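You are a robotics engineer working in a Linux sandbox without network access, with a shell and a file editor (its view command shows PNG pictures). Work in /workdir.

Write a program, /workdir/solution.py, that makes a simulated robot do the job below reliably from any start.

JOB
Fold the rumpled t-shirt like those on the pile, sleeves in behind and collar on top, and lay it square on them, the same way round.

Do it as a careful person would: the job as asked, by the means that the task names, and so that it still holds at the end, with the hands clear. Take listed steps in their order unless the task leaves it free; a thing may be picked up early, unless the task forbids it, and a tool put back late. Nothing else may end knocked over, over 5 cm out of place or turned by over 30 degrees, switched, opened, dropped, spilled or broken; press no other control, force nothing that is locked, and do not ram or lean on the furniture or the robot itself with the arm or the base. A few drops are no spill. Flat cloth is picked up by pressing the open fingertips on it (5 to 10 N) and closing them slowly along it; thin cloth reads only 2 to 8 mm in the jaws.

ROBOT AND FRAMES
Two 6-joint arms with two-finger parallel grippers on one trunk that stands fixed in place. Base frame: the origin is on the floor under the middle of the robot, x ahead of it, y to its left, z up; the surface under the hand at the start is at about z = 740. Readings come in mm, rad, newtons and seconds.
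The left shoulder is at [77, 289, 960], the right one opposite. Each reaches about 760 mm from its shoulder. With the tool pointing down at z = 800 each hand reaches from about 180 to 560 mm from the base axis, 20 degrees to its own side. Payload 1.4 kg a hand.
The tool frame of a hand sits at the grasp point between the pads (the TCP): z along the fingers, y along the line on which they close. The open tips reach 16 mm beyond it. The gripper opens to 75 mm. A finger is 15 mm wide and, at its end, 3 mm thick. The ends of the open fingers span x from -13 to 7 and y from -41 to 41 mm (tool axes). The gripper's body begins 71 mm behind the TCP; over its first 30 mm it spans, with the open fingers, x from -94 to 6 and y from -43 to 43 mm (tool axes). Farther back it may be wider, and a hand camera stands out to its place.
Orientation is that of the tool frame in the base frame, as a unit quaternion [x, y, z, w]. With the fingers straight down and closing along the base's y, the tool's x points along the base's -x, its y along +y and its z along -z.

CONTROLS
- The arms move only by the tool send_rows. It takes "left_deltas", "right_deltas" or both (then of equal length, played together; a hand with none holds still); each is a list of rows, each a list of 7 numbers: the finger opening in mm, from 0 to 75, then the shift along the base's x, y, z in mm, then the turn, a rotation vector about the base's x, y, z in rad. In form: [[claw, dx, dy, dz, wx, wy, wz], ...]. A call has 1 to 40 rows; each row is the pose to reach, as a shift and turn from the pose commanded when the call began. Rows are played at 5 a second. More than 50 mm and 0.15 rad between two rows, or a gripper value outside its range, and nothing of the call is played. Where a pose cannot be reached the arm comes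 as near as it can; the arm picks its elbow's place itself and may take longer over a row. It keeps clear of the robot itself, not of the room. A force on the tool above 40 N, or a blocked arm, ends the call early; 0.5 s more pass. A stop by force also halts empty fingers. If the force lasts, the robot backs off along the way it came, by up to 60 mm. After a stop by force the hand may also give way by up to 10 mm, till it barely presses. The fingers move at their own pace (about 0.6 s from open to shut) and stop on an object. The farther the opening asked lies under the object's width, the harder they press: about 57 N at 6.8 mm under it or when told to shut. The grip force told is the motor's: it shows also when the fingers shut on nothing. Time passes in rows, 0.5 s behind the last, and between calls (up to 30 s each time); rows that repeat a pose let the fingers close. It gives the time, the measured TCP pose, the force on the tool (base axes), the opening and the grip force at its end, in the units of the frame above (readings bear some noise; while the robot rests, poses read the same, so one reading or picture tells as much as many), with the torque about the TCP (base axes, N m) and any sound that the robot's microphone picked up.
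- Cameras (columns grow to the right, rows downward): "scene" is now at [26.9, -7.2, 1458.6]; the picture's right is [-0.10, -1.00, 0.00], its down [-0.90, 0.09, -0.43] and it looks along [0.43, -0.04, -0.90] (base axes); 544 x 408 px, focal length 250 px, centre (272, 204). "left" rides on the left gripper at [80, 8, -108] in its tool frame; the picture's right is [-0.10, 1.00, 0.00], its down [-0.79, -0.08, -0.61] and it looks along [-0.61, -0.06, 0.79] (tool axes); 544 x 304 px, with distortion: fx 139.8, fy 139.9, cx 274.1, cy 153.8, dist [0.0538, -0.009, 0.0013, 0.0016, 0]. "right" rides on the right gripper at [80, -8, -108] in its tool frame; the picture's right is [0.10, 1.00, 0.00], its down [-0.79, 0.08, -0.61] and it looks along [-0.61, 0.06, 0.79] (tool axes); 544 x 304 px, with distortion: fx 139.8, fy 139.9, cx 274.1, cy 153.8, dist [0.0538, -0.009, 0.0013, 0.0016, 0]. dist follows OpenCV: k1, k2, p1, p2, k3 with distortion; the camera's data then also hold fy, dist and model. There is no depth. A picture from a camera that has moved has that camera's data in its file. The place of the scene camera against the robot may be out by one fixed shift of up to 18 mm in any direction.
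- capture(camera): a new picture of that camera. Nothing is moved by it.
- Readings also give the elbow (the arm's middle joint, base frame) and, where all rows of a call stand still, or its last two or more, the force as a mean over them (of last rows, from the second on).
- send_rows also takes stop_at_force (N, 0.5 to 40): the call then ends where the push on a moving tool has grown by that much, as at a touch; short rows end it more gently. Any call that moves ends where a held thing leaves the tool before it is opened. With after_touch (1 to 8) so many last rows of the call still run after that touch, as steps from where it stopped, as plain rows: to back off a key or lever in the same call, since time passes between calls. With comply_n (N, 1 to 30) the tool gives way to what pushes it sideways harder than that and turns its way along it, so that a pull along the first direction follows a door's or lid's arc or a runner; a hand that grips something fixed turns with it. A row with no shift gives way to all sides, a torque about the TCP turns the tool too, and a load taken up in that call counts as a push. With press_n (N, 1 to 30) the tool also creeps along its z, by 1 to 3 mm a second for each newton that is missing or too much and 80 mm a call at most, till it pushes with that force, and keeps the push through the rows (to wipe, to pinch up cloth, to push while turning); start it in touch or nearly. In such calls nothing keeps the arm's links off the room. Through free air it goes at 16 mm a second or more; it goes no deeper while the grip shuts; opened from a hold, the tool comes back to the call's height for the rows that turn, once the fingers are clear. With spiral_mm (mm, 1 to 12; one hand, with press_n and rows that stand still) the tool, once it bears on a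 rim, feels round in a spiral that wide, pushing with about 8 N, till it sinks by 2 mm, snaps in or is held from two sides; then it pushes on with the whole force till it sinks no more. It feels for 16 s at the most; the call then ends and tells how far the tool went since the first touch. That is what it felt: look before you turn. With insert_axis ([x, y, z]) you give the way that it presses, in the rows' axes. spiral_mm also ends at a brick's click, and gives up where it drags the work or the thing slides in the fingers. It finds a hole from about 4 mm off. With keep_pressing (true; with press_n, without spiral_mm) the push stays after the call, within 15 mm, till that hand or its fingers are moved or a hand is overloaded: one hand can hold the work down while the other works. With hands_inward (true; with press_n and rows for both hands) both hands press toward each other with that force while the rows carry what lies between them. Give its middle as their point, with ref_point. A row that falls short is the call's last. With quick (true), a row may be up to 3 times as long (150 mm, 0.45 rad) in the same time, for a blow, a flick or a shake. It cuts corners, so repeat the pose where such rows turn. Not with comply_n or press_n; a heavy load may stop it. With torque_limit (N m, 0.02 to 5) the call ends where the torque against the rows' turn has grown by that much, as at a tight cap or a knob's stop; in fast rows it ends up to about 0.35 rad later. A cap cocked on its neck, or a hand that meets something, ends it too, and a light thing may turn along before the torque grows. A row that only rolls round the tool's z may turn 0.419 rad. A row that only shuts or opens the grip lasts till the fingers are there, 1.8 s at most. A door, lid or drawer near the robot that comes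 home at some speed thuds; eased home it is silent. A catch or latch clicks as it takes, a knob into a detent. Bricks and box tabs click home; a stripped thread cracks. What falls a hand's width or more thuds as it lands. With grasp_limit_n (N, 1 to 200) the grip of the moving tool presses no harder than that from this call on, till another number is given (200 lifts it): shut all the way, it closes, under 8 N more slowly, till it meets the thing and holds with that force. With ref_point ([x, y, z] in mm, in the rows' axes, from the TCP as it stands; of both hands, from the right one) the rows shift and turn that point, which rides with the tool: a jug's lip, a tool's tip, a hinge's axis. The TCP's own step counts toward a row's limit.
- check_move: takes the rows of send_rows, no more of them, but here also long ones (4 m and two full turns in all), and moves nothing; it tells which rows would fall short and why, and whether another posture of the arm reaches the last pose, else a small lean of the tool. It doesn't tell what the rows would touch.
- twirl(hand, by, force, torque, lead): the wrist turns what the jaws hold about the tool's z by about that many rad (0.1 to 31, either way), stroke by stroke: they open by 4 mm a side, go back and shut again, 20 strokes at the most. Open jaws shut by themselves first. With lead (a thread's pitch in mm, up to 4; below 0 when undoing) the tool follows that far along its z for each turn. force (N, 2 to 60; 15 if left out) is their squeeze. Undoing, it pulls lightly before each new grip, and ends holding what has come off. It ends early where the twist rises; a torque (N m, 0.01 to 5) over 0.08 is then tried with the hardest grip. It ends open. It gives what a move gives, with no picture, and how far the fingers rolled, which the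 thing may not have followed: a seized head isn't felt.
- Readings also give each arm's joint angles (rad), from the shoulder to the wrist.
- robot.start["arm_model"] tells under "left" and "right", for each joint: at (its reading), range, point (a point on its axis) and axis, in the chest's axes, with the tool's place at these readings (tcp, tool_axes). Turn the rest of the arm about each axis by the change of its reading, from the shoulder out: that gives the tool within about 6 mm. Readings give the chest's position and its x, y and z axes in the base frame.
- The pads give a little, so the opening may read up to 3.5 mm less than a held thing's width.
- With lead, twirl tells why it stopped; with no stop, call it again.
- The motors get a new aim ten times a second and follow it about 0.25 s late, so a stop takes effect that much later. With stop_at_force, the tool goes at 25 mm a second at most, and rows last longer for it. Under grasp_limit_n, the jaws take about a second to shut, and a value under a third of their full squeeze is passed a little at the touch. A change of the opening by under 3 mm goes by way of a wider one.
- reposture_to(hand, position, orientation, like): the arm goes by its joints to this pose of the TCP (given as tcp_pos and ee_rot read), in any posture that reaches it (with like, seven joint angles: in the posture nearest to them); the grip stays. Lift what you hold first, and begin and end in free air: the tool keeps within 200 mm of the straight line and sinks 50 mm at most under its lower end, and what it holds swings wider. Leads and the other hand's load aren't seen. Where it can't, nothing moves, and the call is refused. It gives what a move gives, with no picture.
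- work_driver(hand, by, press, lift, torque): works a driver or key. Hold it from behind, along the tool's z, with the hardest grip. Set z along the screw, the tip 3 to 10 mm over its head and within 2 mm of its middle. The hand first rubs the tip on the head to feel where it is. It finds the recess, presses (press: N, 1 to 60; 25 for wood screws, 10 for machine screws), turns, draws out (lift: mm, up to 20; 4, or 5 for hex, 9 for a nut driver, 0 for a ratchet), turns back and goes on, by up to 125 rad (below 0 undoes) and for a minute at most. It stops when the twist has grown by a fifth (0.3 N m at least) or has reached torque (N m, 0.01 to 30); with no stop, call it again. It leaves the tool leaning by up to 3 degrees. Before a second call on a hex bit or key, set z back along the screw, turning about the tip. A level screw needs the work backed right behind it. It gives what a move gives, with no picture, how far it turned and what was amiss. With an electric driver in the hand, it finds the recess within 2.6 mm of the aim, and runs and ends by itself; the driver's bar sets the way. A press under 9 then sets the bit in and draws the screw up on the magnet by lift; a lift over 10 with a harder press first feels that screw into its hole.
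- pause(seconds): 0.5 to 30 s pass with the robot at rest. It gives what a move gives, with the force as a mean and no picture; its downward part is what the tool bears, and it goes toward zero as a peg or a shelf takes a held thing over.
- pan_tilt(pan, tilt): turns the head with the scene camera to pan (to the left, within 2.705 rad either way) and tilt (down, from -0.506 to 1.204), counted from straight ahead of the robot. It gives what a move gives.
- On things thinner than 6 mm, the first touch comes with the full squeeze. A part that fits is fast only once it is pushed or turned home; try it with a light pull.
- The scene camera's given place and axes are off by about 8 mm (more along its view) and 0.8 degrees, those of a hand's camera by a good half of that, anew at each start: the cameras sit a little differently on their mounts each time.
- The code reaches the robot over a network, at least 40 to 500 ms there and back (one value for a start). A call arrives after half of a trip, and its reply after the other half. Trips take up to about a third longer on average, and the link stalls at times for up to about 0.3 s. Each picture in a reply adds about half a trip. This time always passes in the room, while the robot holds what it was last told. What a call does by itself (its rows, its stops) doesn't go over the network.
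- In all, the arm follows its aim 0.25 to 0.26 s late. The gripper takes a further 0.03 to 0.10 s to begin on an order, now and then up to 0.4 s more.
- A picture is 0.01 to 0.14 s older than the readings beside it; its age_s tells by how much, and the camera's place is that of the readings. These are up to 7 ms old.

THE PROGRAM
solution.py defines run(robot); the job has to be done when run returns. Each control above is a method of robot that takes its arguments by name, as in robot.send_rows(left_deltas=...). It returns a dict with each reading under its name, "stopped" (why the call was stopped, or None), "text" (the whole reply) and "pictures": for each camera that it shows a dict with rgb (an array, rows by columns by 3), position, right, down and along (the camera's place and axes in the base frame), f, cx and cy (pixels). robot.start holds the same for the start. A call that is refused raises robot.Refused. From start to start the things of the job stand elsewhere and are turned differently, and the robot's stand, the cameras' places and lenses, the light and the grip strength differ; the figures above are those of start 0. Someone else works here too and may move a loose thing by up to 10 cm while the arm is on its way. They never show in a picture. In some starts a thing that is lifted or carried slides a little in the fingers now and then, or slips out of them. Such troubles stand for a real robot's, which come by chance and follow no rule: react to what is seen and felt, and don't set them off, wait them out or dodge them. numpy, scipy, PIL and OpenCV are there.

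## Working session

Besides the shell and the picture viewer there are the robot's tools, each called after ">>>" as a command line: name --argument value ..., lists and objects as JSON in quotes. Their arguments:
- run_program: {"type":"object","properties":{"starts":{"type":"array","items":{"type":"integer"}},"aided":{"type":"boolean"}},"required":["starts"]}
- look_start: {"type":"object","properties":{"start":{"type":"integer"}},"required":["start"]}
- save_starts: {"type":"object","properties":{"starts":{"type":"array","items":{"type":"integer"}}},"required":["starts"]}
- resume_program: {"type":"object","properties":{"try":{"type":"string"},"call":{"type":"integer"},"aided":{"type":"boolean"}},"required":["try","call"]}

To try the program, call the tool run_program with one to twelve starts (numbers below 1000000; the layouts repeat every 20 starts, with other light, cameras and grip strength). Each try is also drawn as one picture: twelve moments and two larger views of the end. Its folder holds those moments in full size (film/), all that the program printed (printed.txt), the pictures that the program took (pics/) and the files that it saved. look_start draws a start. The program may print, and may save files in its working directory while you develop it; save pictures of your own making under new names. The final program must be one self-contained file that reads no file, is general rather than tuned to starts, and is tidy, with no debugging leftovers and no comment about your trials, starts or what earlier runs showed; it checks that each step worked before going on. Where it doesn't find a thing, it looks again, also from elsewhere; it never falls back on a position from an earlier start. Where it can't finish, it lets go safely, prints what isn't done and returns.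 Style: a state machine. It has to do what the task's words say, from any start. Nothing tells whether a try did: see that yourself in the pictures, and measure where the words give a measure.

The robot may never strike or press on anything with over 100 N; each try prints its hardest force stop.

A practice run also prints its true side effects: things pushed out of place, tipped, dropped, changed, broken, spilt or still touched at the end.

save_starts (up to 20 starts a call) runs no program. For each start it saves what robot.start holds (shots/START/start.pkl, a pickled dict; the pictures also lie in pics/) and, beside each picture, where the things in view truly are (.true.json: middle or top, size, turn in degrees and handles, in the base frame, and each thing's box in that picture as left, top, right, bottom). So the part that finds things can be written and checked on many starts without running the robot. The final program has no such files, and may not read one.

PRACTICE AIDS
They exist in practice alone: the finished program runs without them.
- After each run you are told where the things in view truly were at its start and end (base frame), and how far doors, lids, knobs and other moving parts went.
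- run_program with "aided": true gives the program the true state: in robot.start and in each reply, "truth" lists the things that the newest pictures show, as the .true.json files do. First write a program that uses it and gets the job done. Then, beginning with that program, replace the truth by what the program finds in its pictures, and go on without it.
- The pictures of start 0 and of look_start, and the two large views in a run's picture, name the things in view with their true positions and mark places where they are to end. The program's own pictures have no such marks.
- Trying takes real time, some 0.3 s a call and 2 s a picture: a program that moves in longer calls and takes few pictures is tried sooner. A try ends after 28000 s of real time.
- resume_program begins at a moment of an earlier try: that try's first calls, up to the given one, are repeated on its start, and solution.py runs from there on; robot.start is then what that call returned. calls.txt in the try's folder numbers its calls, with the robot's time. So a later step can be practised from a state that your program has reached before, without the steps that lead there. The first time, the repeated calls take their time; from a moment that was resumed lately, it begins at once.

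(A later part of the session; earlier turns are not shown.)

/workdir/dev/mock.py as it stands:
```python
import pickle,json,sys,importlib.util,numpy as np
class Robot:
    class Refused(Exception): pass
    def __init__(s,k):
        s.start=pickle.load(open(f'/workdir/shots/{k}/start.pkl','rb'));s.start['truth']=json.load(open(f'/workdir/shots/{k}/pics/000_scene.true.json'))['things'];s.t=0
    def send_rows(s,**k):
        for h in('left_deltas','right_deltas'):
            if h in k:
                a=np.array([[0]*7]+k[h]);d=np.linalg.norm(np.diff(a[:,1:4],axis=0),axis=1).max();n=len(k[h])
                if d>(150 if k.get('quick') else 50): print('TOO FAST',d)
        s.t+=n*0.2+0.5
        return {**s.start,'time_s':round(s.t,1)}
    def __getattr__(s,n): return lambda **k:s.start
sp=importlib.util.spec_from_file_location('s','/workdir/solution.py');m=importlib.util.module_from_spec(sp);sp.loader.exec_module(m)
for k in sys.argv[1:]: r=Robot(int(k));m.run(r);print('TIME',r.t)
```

View /workdir/view/a.png

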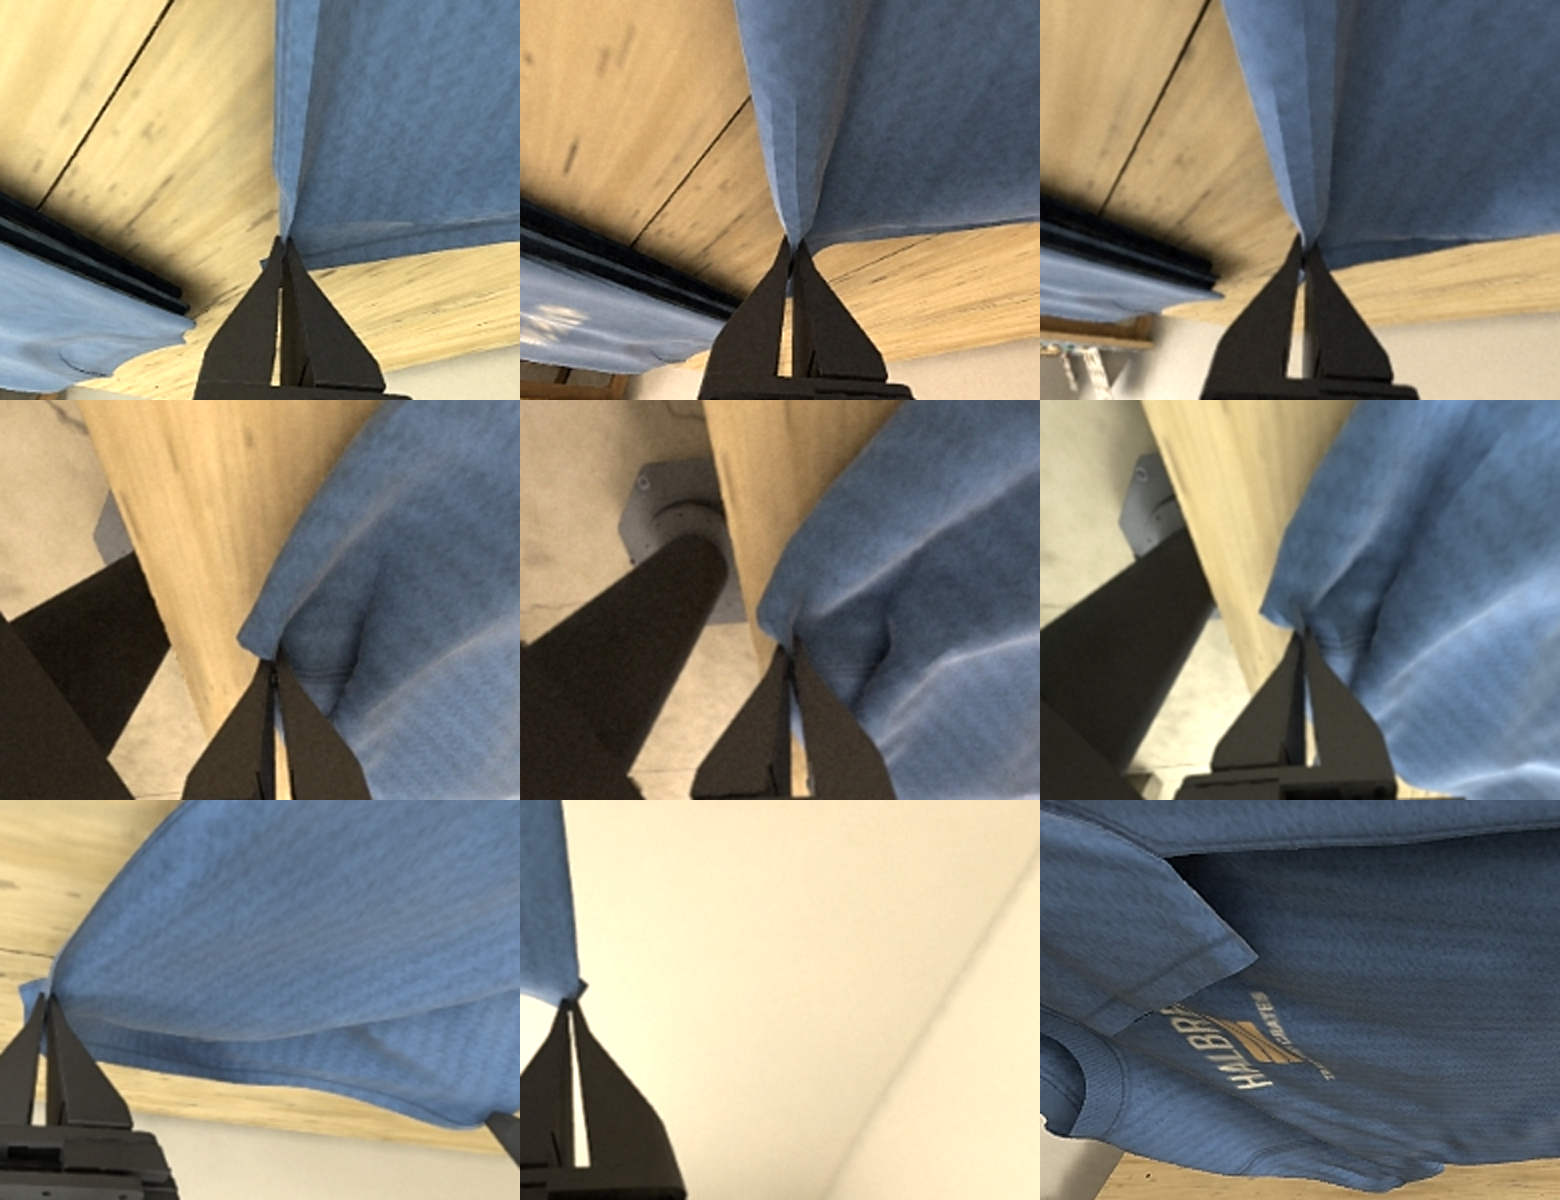

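```bash
cd /workdir && ls && cat dev/arms.py && cat dev/dbg.py && cat dev/e.py && cat dev/mk.sh
```

```text
dev
pics
runs
shots
solution.py
start0
view
import math
from dataclasses import dataclass

import cv2
import numpy as np
from scipy.spatial.transform import Rotation

HANDS = ("left", "right")
SIDE = {"left": 1.0, "right": -1.0}
TABLE_Z = 740.0

# ---------------------------------------------------------------- arms

SHOULDER_Z = 960.0
UPPER_ARM, FOREARM, FOREARM_BEND = 264.0, 252.24, 0.2402
TIP = np.array([-3.0, 0.0, 16.0])  # middle of the fingertips in the tool frame
JOINT_RANGE = np.array([[-2.58, 3.02], [-1.535, 2.059], [0.40, 3.054],
                        [-1.535, 1.535], [0.035, 3.106], [-2.059, 2.059]])


def unit(v):
    v = np.asarray(v, float)
    return v / max(np.linalg.norm(v), 1e-9)


def heading(v):
    return math.atan2(v[1], v[0])


def toward(angle):
    return np.array([math.cos(angle), math.sin(angle)])


def wrap(angle):
    return (angle + math.pi) % (2 * math.pi) - math.pi


def at(xy, height):
    """The point at this height over the table."""
    return np.array([xy[0], xy[1], TABLE_Z + height])


def spin(vector):
    return cv2.Rodrigues(np.asarray(vector, float))[0]


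def spin_of(matrix):
    return Rotation.from_matrix(matrix).as_rotvec()


def arm_foot(hand):
    return np.array([60.0, 300.0 * SIDE[hand]])


def bearing(hand, point):
    return heading(np.asarray(point[:2]) - arm_foot(hand))


def tool_axes(yaw, tilt=0.0, lean=0.0):
    """Fingers down and turned by yaw, their tips then raised by tilt toward the heading lean."""
    c, s = math.cos(yaw), math.sin(yaw)
    upright = np.array([[-c, -s, 0], [-s, c, 0], [0, 0, -1.0]])
    return spin([tilt * math.sin(lean), -tilt * math.cos(lean), 0]) @ upright


def yaw_of(axes):
    tilt, lean = math.acos(np.clip(-axes[2, 2], -1, 1)), heading(axes[:, 2])
    return heading(-spin([-tilt * math.sin(lean), tilt * math.cos(lean), 0]) @ axes[:, 0])


def joint_angles(hand, tip, axes):
    """Inverse kinematics; out of reach, the elbow's angle runs on under its range."""
    x, z = axes[:, 0], axes[:, 2]
    wrist = tip - 182.3 * z - 41.0 * x - [*arm_foot(hand), SHOULDER_Z]
    swing = heading(wrist)
    out = np.array([math.cos(swing), math.sin(swing), 0])
    pitch = math.atan2(-z[2], z @ out)
    r = wrist @ out - 20 - 74 * math.cos(pitch)
    h = wrist[2] + 74 * math.sin(pitch)
    beyond = max(0.0, math.hypot(r, h) - (UPPER_ARM + FOREARM - 0.01))
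    d = max(math.hypot(r, h) - beyond, 20.0)
    shoulder = math.pi / 2 - math.atan2(h, r) - math.acos((UPPER_ARM**2 + d * d - FOREARM**2) / (2 * UPPER_ARM * d))
    elbow = FOREARM_BEND + math.acos((d * d - UPPER_ARM**2 - FOREARM**2) / (2 * UPPER_ARM * FOREARM))
    unrolled = -math.sin(pitch) * out - [0, 0, math.cos(pitch)]
    roll = math.atan2(-unrolled @ axes[:, 1], unrolled @ x)
    aside = math.asin(np.clip(z[1] * out[0] - z[0] * out[1], -1, 1))
    return np.array([-SIDE[hand] * swing, shoulder, elbow - beyond / 100, pitch - shoulder - elbow + math.pi / 2,
                     math.pi / 2 + SIDE[hand] * aside, -SIDE[hand] * roll])


def slack(hand, tip, axes):
    """How far the arm is from the ends of its joints, the roll aside; under 0 it cannot take the pose."""
    q = joint_angles(hand, tip, axes)
    room = np.minimum(q - JOINT_RANGE[:, 0], JOINT_RANGE[:, 1] - q)
    return min(room[0], room[1], room[2] / 3, room[3], room[4])


def least_tilt(hand, tip, axes_for, tilts, wanted=0.15):
    """The first of the tilts that leaves the wanted slack, else the one that leaves most."""
    rooms = []
    for i, tilt in enumerate(tilts):
        rooms.append(slack(hand, tip, axes_for(tilt)))
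        if rooms[-1] >= wanted:
            return tilt if i == 0 else float(np.interp(wanted, rooms[-2:], tilts[i - 1:i + 1]))
    return tilts[int(np.argmax(rooms))]


def easy_axes(hand, tip, yaw):
    """The tool as upright as the arm comfortably allows, leaning in the plane of the arm."""
    radius = np.linalg.norm(tip[:2] - arm_foot(hand))
    lean = bearing(hand, tip)
    for _ in range(3):
        lean = bearing(hand, tip) + math.asin(41.0 * math.sin(yaw - lean) / max(radius, 60.0))
    least = np.interp(tip[2], [950, 1100, 1300, 1410, 1540], [0, 0.6, 1.5, 2.0, 2.3])
    tilt = least_tilt(hand, tip, lambda t: tool_axes(yaw, t, lean), np.arange(least, least + 1.6, 0.08))
    return tool_axes(yaw, tilt, lean)


def level_axes(hand, tip, yaw):
    """The tool as upright as the arm allows with both fingertips at one height."""
    way = 1.0 if math.cos(yaw - bearing(hand, tip)) >= 0 else -1.0
    tilt = least_tilt(hand, tip, lambda t: tool_axes(yaw, t, yaw), way * np.arange(0, 0.81, 0.08))
    return tool_axes(yaw, tilt, yaw)


@dataclass
class Aim:
    """Where a hand is to go; what is None stays as it is."""
    tip: object = None
    yaw: float = None
    grip: float = None
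    axes: object = None


class Arms:
    """Moves both hands by their fingertips and keeps track of what was commanded."""

    def __init__(self, robot, reading):
        self.robot, self.reading = robot, reading
        self.tcp, self.turn, self.grip = {}, {}, {}
        for hand in HANDS:
            self.adopt(hand)
            self.grip[hand] = 0.0 if self.opening(hand) < 12 else min(75.0, self.opening(hand))

    def felt(self, hand):
        return np.array(self.reading[hand + "_tcp_pos"]), Rotation.from_quat(self.reading[hand + "_ee_rot"]).as_matrix()

    def adopt(self, hand):
        self.tcp[hand], self.turn[hand] = self.felt(hand)

    def tip(self, hand):
        return self.tcp[hand] + self.turn[hand] @ TIP

    def felt_tip(self, hand):
        tcp, axes = self.felt(hand)
        return tcp + axes @ TIP

    def opening(self, hand):
        return self.reading[hand + "_opening"]

    @staticmethod
    def leg(hand, start, aim):
        """The way from a (tip, axes, grip) to an aim, as a function of the share gone."""
        tip0, axes0, grip0 = start
        grip1 = grip0 if aim.grip is None else aim.grip
        if aim.tip is None and aim.yaw is None and aim.axes is None:
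            return lambda t: (tip0, axes0, grip0 + t * (grip1 - grip0))
        tip1 = tip0 if aim.tip is None else np.asarray(aim.tip, float)
        yaw0 = yaw_of(axes0)
        yaw1 = yaw_of(aim.axes) if aim.axes is not None else yaw0 if aim.yaw is None else aim.yaw
        yaw0, yaw1 = (bearing(hand, p) + wrap(y - bearing(hand, p)) for p, y in ((tip0, yaw0), (tip1, yaw1)))
        off0 = spin_of(axes0 @ easy_axes(hand, tip0, yaw0).T)
        off1 = np.zeros(3) if aim.axes is None else spin_of(aim.axes @ easy_axes(hand, tip1, yaw1).T)

        def pose(t):
            tip = tip0 + t * (tip1 - tip0)
            easy, off = easy_axes(hand, tip, yaw0 + t * (yaw1 - yaw0)), off0 + t * (off1 - off0)
            share = least_tilt(hand, tip, lambda k: spin(k * off) @ easy, np.linspace(1, 0, 6), wanted=0.03)
            return tip, spin(share * off) @ easy, grip0 + t * (grip1 - grip0)

        return pose

    def plan(self, steps, speed):
        """Rows that lead through the steps, evenly paced and within the limits of a row."""
        hands = [h for h in HANDS if any(h in step for step in steps)]
        rows = [{h: (self.tip(h), self.turn[h], self.grip[h]) for h in hands}]
        shares = np.linspace(0, 1, 13)
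        for step in steps:
            legs = {h: self.leg(h, rows[-1][h], step.get(h, Aim())) for h in hands}
            cost = np.full(len(shares) - 1, step.get("rows", 1) / (len(shares) - 1))
            for hand, leg in legs.items():
                poses = [leg(t) for t in shares]
                joints = np.array([joint_angles(hand, *pose[:2]) for pose in poses])
                for i, (a, b) in enumerate(zip(poses, poses[1:])):
                    cost[i] = max(cost[i], np.linalg.norm(b[0] - a[0]) / (0.2 * step.get("speed", speed)),
                                  np.linalg.norm(spin_of(b[1] @ a[1].T)) / 0.135,
                                  np.abs(joints[i + 1] - joints[i]).max() / 0.3)
            total = np.concatenate([[0], np.cumsum(cost)])
            for t in np.interp(np.linspace(0, total[-1], math.ceil(total[-1] - 1e-6) + 1)[1:], total, shares):
                rows += self.split(rows[-1], {h: leg(t) for h, leg in legs.items()})
        return rows[1:]

    @staticmethod
    def split(a, b):
        """Row b, led up to by more rows if it lies too far from row a."""
        turns = {h: spin_of(b[h][1] @ a[h][1].T) for h in a}
        n = max(math.ceil(max(np.linalg.norm(turns[h]) / 0.148, np.linalg.norm(b[h][0] - a[h][0]) / 47, 1)) for h in a)
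        return [{h: (a[h][0] + k / n * (b[h][0] - a[h][0]), spin(k / n * turns[h]) @ a[h][1], b[h][2]) for h in a}
                for k in range(1, n + 1)]

    def send(self, rows, **options):
        deltas = {h + "_deltas": [[float(v) for v in (grip, *(tip - axes @ TIP - self.tcp[h]),
                                                      *spin_of(axes @ self.turn[h].T))]
                                  for tip, axes, grip in (row[h] for row in rows)] for h in rows[0]}
        self.reading = self.robot.send_rows(**deltas, **options)
        for hand, (tip, axes, grip) in rows[-1].items():
            self.tcp[hand], self.turn[hand] = tip - axes @ TIP, axes
            if self.reading["stopped"] or np.linalg.norm(self.felt_tip(hand) - tip) > 40:
                self.adopt(hand)
            if not self.reading["stopped"]:
                self.grip[hand] = grip
        return not self.reading["stopped"]

    def move(self, *steps, speed=220.0, **options):
        """Goes through the steps, each a dict of an Aim per hand and maybe its own "speed" or least "rows"."""
        rows = self.plan(steps, speed)
        return all(self.send(rows[k:k + 40], **options) for k in range(0, len(rows), 40))

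import time
T0 = time.time()
np.set_printoptions(precision=1, suppress=True, linewidth=200)
SIG = np.array([[317.2, 103.4, 963.5, 307.9, -128.8, 987.9], [304.5, 138.2, 997.9, 311.2, -127.4, 963.7], [319.5, 98.1, 963.7, 300.6, -145.6, 1005.0], [307.1, 130.4, 963.4, 317.5, -104.7, 963.4], [257.9, 93.8, 1014.8, 300.7, -145.7, 985.7], [320.5, 101.1, 963.2, 343.8, -194.7, 963.2], [262.8, 78.8, 1001.2, 350.6, -182.3, 963.4], [255.1, 97.1, 1017.7, 314.6, -115.6, 963.0], [302.7, 144.1, 963.1, 257.3, -94.1, 1018.6], [306.3, 133.7, 963.1, 266.2, -59.6, 963.3], [283.3, 177.3, 998.0, 272.1, -25.4, 963.6], [256.2, 94.2, 1009.5, 339.1, -203.3, 963.1], [353.1, 179.0, 963.4, 319.6, -100.5, 963.4], [310.6, 122.2, 998.7, 249.1, -111.6, 1025.0], [324.3, 87.0, 963.3, 302.3, -141.6, 963.5], [272.0, 40.4, 963.1, 293.7, -265.2, 1009.1], [317.0, 107.1, 985.0, 292.1, -161.6, 985.8], [316.4, 114.2, 962.8, 314.2, -116.4, 963.3], [321.1, 95.9, 963.2, 300.9, -145.5, 1003.3], [315.4, 110.0, 963.4, 312.1, -120.2, 963.4]])
def layout(robot): return int(np.argmin(np.linalg.norm(SIG - (robot.start['left_tcp_pos'] + robot.start['right_tcp_pos']), axis=1)))
import builtins, os
def print(*a):
    if os.environ.get('MOCK'): builtins.print(*a)
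    else:
        with open('log.txt', 'a') as f: builtins.print(*a, file=f)


class Bot(Arms):
    def __init__(s, robot):
        r = robot.start if 'left_tcp_pos' in robot.start else robot.pause(seconds=0.5)
        super().__init__(robot, r)
    def show(s, tag='', hands=HANDS):
        for h in hands:
            print(tag, 't', s.reading['time_s'], 'real', int(time.time() - T0), h[0], s.tip(h).round(), 'err', s.felt_tip(h) - s.tip(h), 'F', np.array(s.reading.get(h + '_mean force', s.reading[h + '_ft_force'])), 'open', s.reading[h + '_opening'], s.reading[h + '_gripper_force'])
    def send(s, rows, **kw):
        for h in rows[0]:
            last = joint_angles(h, s.tip(h), s.turn[h])
            for r in rows:
                q = joint_angles(h, *r[h][:2]); m = slack(h, *r[h][:2])
                if m < 0: print('  unreachable', h, r[h][0], round(m, 2), np.degrees(q))
                elif np.abs(q - last).max() > 0.36: print('  JUMP', h, r[h][0], np.degrees(q - last))
                last = q
        ok = super().send(rows, **kw)
        extra = [l for l in s.reading['text'].split('\n') if not l.startswith(('time_s', 'left_', 'right_', 'chest', 'head', 'left joints', 'right joints', 'stops so far'))]
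        if extra: print('  NOTE', extra)
        if not ok: s.show('stop')
        return ok
    def snap(s, cam='scene'):
        r = s.robot.capture(camera=cam)
        for t in r.get('truth', []):
            if 'neck' in t:
                s.truth = t
                if cam == 'scene': print('  truth', np.int_(t['own_corners']).tolist(), 'neck', np.int_(t['neck']).tolist(), 'open', t['lies_open'], 'top', t['top_z'], {k: v for k, v in t.items() if k not in ('own_corners', 'neck', 'lies_open', 'top_z', 'name', 'box', 'corners', 'centre')})
            elif t['centre'][2] > 760: s.pile = t
        return r['pictures'][cam]
    def park(s):
        s.move({h: Aim([200, 560 * SIDE[h], 1000.], 0.3 * SIDE[h]) for h in HANDS})
def P(xy, z): return np.array([xy[0], xy[1], z], float)
def pinch(b, g, yaw, op=45, mode='pos', z=742, depth=7):
    todo = list(g); R = {h: level_axes(h, P(g[h], z + 10), yaw[h]) for h in todo}
    A = lambda zs, gr=None, **k: {**k, **{h: Aim(P(g[h], zs[h] if isinstance(zs, dict) else zs), grip=gr, axes=R[h]) for h in todo}}
    b.move(A(z + 60, op), A(z - 3, speed=110)); b.show('press', todo)
    zc = {h: min(760, b.felt_tip(h)[2]) for h in todo}; Z = lambda d: {h: zc[h] - d for h in todo}
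    shut = {h: Aim(grip=0) for h in todo}
    if mode == 'pos': b.move(A(Z(depth)), shut)
    elif mode == 'ramp': b.move(A(Z(depth)), A(Z(depth - 4), 0, rows=6))
    else: b.move(A(Z(3)), A(Z(3)), shut, press_n=6)
    b.show('closed', todo)
    b.move(A(z + 40), speed=80); b.show('up', todo)
    return all(b.opening(h) > 0.7 for h in todo)
def run(robot):
    b = Bot(robot); k = [0, 1, 2, 4, 7, 8, 11, 12, 16, 17, 18, 14].index(layout(robot))
    op = [45, 45, 60, 75][k % 4]; mode = ['pos', 'ramp', 'press'][k // 4]; e = [22, 8, 15, 10][k % 4]; print('VAR', op, mode, e)
    t = robot.start['truth'][0]; c = np.array(t['own_corners'])[:, :2]
    d = c[1] - c[0]; a = np.arctan2(d[1], d[0]) - np.arctan2(-432, -69)
    rot = lambda v: Rotation.from_rotvec([0, 0, a]).apply([*v, 0])[:2]
    g = {'left': c[1] + rot(np.array([255 + e, 88]) - [616, -321]), 'right': c[1] + rot(25 * np.array([-.715, .7]) + e * np.array([.7, .715]))}
    g['left'][0] = max(g['left'][0], 232)
    robot.pan_tilt(pan=0, tilt=1.0)
    ok = pinch(b, g, {'left': -1.57, 'right': a - 0.78}, op, mode)
    b.snap('left'); b.snap('right')
    if not ok: return
    W = lambda x, z, half=290, y=60, **k: {**k, **{h: Aim([x, y + half * SIDE[h], z], -1.4) for h in HANDS}}
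    if not b.move({'left': Aim([330, 220, 950], -1.4), 'right': Aim([520, -260, 950], -1.3)}, W(400, 1200, 280), W(330, 1410, y=100), W(250, 1410, y=100, speed=100), {'rows': 3}): return
    b.show('lift'); b.snap()
    if not b.move(W(330, 1350, y=100), W(780, 900), W(770, 790), speed=200): return
    b.show('laid')
    b.move({h: Aim(grip=30) for h in HANDS}, {h: Aim(b.tip(h) + [-10, 0, 100]) for h in HANDS}, {h: Aim([200, 560 * SIDE[h], 1000.], 0.3 * SIDE[h]) for h in HANDS})
    b.show('end'); b.snap()
cd /workdir; cat dev/arms.py dev/dbg.py dev/e.py > solution.py; MOCK=1 python3 dev/mock.py "$@" 2>&1 | grep -E "unreach|JUMP|FAST|TIME|Error|line"; date
```

```bash
cd /workdir && cat dev/vis.py dev/last.py dev/mock.py; ls runs; ls runs/007*/ | head -30
```

```text
import json,sys,glob,os,numpy as np,cv2
def load(path):
    c=json.load(open(path[:-4]+'.json'))
    for k in ('position','right','down','along','dist'):
        if k in c: c[k]=np.array(c[k],float)
    c['rgb']=cv2.imread(path)[:,:,::-1].copy()
    return c
def project(c,P):
    d=np.asarray(P,float)-c['position'];z=d@c['along'];z=np.where(z>1,z,np.nan)
    x=d@c['right']/z;y=d@c['down']/z
    if 'dist' in c:
        k1,k2,p1,p2,k3=c['dist'];r2=x*x+y*y;r2=np.where(r2<5.5,r2,np.nan);g=1+k1*r2+k2*r2*r2+k3*r2**3
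        x,y=x*g+2*p1*x*y+p2*(r2+2*x*x),y*g+p1*(r2+2*y*y)+2*p2*x*y
    return np.stack([c['cx']+c['f']*x,c['cy']+c.get('fy',c['f'])*y],-1)
def ortho(c,z=742,xr=(100,1000),yr=(-850,850),s=1.0,grid=True):
    xs=np.arange(xr[1],xr[0],-1/s);ys=np.arange(yr[1],yr[0],-1/s)
    X,Y=np.meshgrid(xs,ys,indexing='ij')
    uv=np.nan_to_num(project(c,np.stack([X,Y,np.full_like(X,z)],-1)),nan=-99).astype(np.float32)-0.5
    im=cv2.remap(c['rgb'],uv[...,0],uv[...,1],cv2.INTER_CUBIC)[:,:,::-1].copy()
    if grid:
        for x in range(-200,1200,100):
            for y in range(-1000,1000,100):
                p=(int((yr[1]-y)*s),int((xr[1]-x)*s));cv2.drawMarker(im,p,(0,0,255),cv2.MARKER_CROSS,5)
            cv2.putText(im,str(x),(0,int((xr[1]-x)*s)+4),0,0.35,(0,0,160))
        for y in range(-1000,1000,100): cv2.putText(im,str(y),(int((yr[1]-y)*s)-10,10),0,0.33,(0,0,160))
    return im
def tile(ims,n):
    h=max(i.shape[0] for i in ims);w=max(i.shape[1] for i in ims)
    W=np.zeros((h*((len(ims)+n-1)//n),w*min(n,len(ims)),3),np.uint8)
    for j,i in enumerate(ims): W[h*(j//n):h*(j//n)+i.shape[0],w*(j%n):w*(j%n)+i.shape[1]]=i
    return W
import sys;sys.path.insert(0,'/workdir/dev')
from vis import *
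import argparse
ap=argparse.ArgumentParser();ap.add_argument('run');ap.add_argument('-i',default='-1');ap.add_argument('-n',type=int,default=3);ap.add_argument('-s',type=float,default=0.45);ap.add_argument('-r',default='100,950,-450,650');ap.add_argument('-z',type=float,default=742);ap.add_argument('-c',default='scene');ap.add_argument('--raw',action='store_true');ap.add_argument('-k',default='')
a=ap.parse_args();r=list(map(int,a.r.split(',')));ims=[]
for d in sorted(sum([glob.glob(f'/workdir/runs/{x}_*') for x in a.run.split(',')],[]),key=lambda p:(os.path.basename(p)[:3],int(p.split('start')[-1].split('_')[0]))):
    if a.k and d.split('start')[-1] not in a.k.split(','): continue
    ps=sorted(glob.glob(d+f'/pics/*_{a.c}.png'))
    for i in a.i.split(','):
        try: p=ps[int(i)]
        except IndexError: ims.append(np.zeros((9,9,3),np.uint8));continue
        im=cv2.resize(cv2.imread(p),None,fx=a.s,fy=a.s,interpolation=cv2.INTER_AREA) if a.raw else ortho(load(p),z=a.z,xr=r[:2],yr=r[2:],s=a.s)
        cv2.putText(im,os.path.basename(d)+' '+os.path.basename(p)[:3],(30,im.shape[0]-5),0,0.5,(0,255,255));ims.append(im)
cv2.imwrite('/workdir/view/a.png',tile(ims,a.n))
import pickle,json,sys,importlib.util,numpy as np
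class Robot:
    class Refused(Exception): pass
    def __init__(s,k):
        s.start=pickle.load(open(f'/workdir/shots/{k}/start.pkl','rb'));s.start['truth']=json.load(open(f'/workdir/shots/{k}/pics/000_scene.true.json'))['things'];s.t=0
    def send_rows(s,**k):
        for h in('left_deltas','right_deltas'):
            if h in k:
                a=np.array([[0]*7]+k[h]);d=np.linalg.norm(np.diff(a[:,1:4],axis=0),axis=1).max();n=len(k[h])
                if d>(150 if k.get('quick') else 50): print('TOO FAST',d)
        s.t+=n*0.2+0.5
        return {**s.start,'time_s':round(s.t,1)}
    def __getattr__(s,n): return lambda **k:s.start
sp=importlib.util.spec_from_file_location('s','/workdir/solution.py');m=importlib.util.module_from_spec(sp);sp.loader.exec_module(m)
for k in sys.argv[1:]: r=Robot(int(k));m.run(r);print('TIME',r.t)
002_start0
003_start0
004_start0
005_start0
005_start3
005_start6
005_start7
006_start0
006_start13
006_start2
006_start3
006_start5
006_start6
006_start9
007_start0
007_start1
007_start11
007_start12
007_start14
007_start16
007_start17
007_start18
007_start2
007_start4
007_start7
007_start8
runs/007_start0/:
calls.txt
film
film.png
log.txt
pics
printed.txt
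solution.py

runs/007_start1/:
calls.txt
film
film.png
log.txt
pics
printed.txt
solution.py

runs/007_start11/:
calls.txt
film
film.png
log.txt
pics
printed.txt
solution.py

runs/007_start12/:
calls.txt
film
```

View /workdir/start0/pics/000_scene.png

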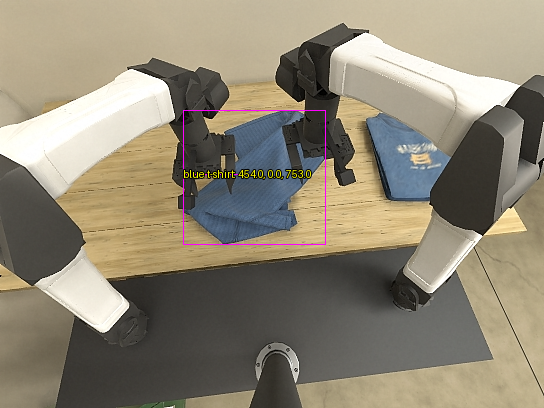

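```bash
cd /workdir && python3 dev/last.py 007 -n 3 -s 0.5
```

```text
(no output)
```

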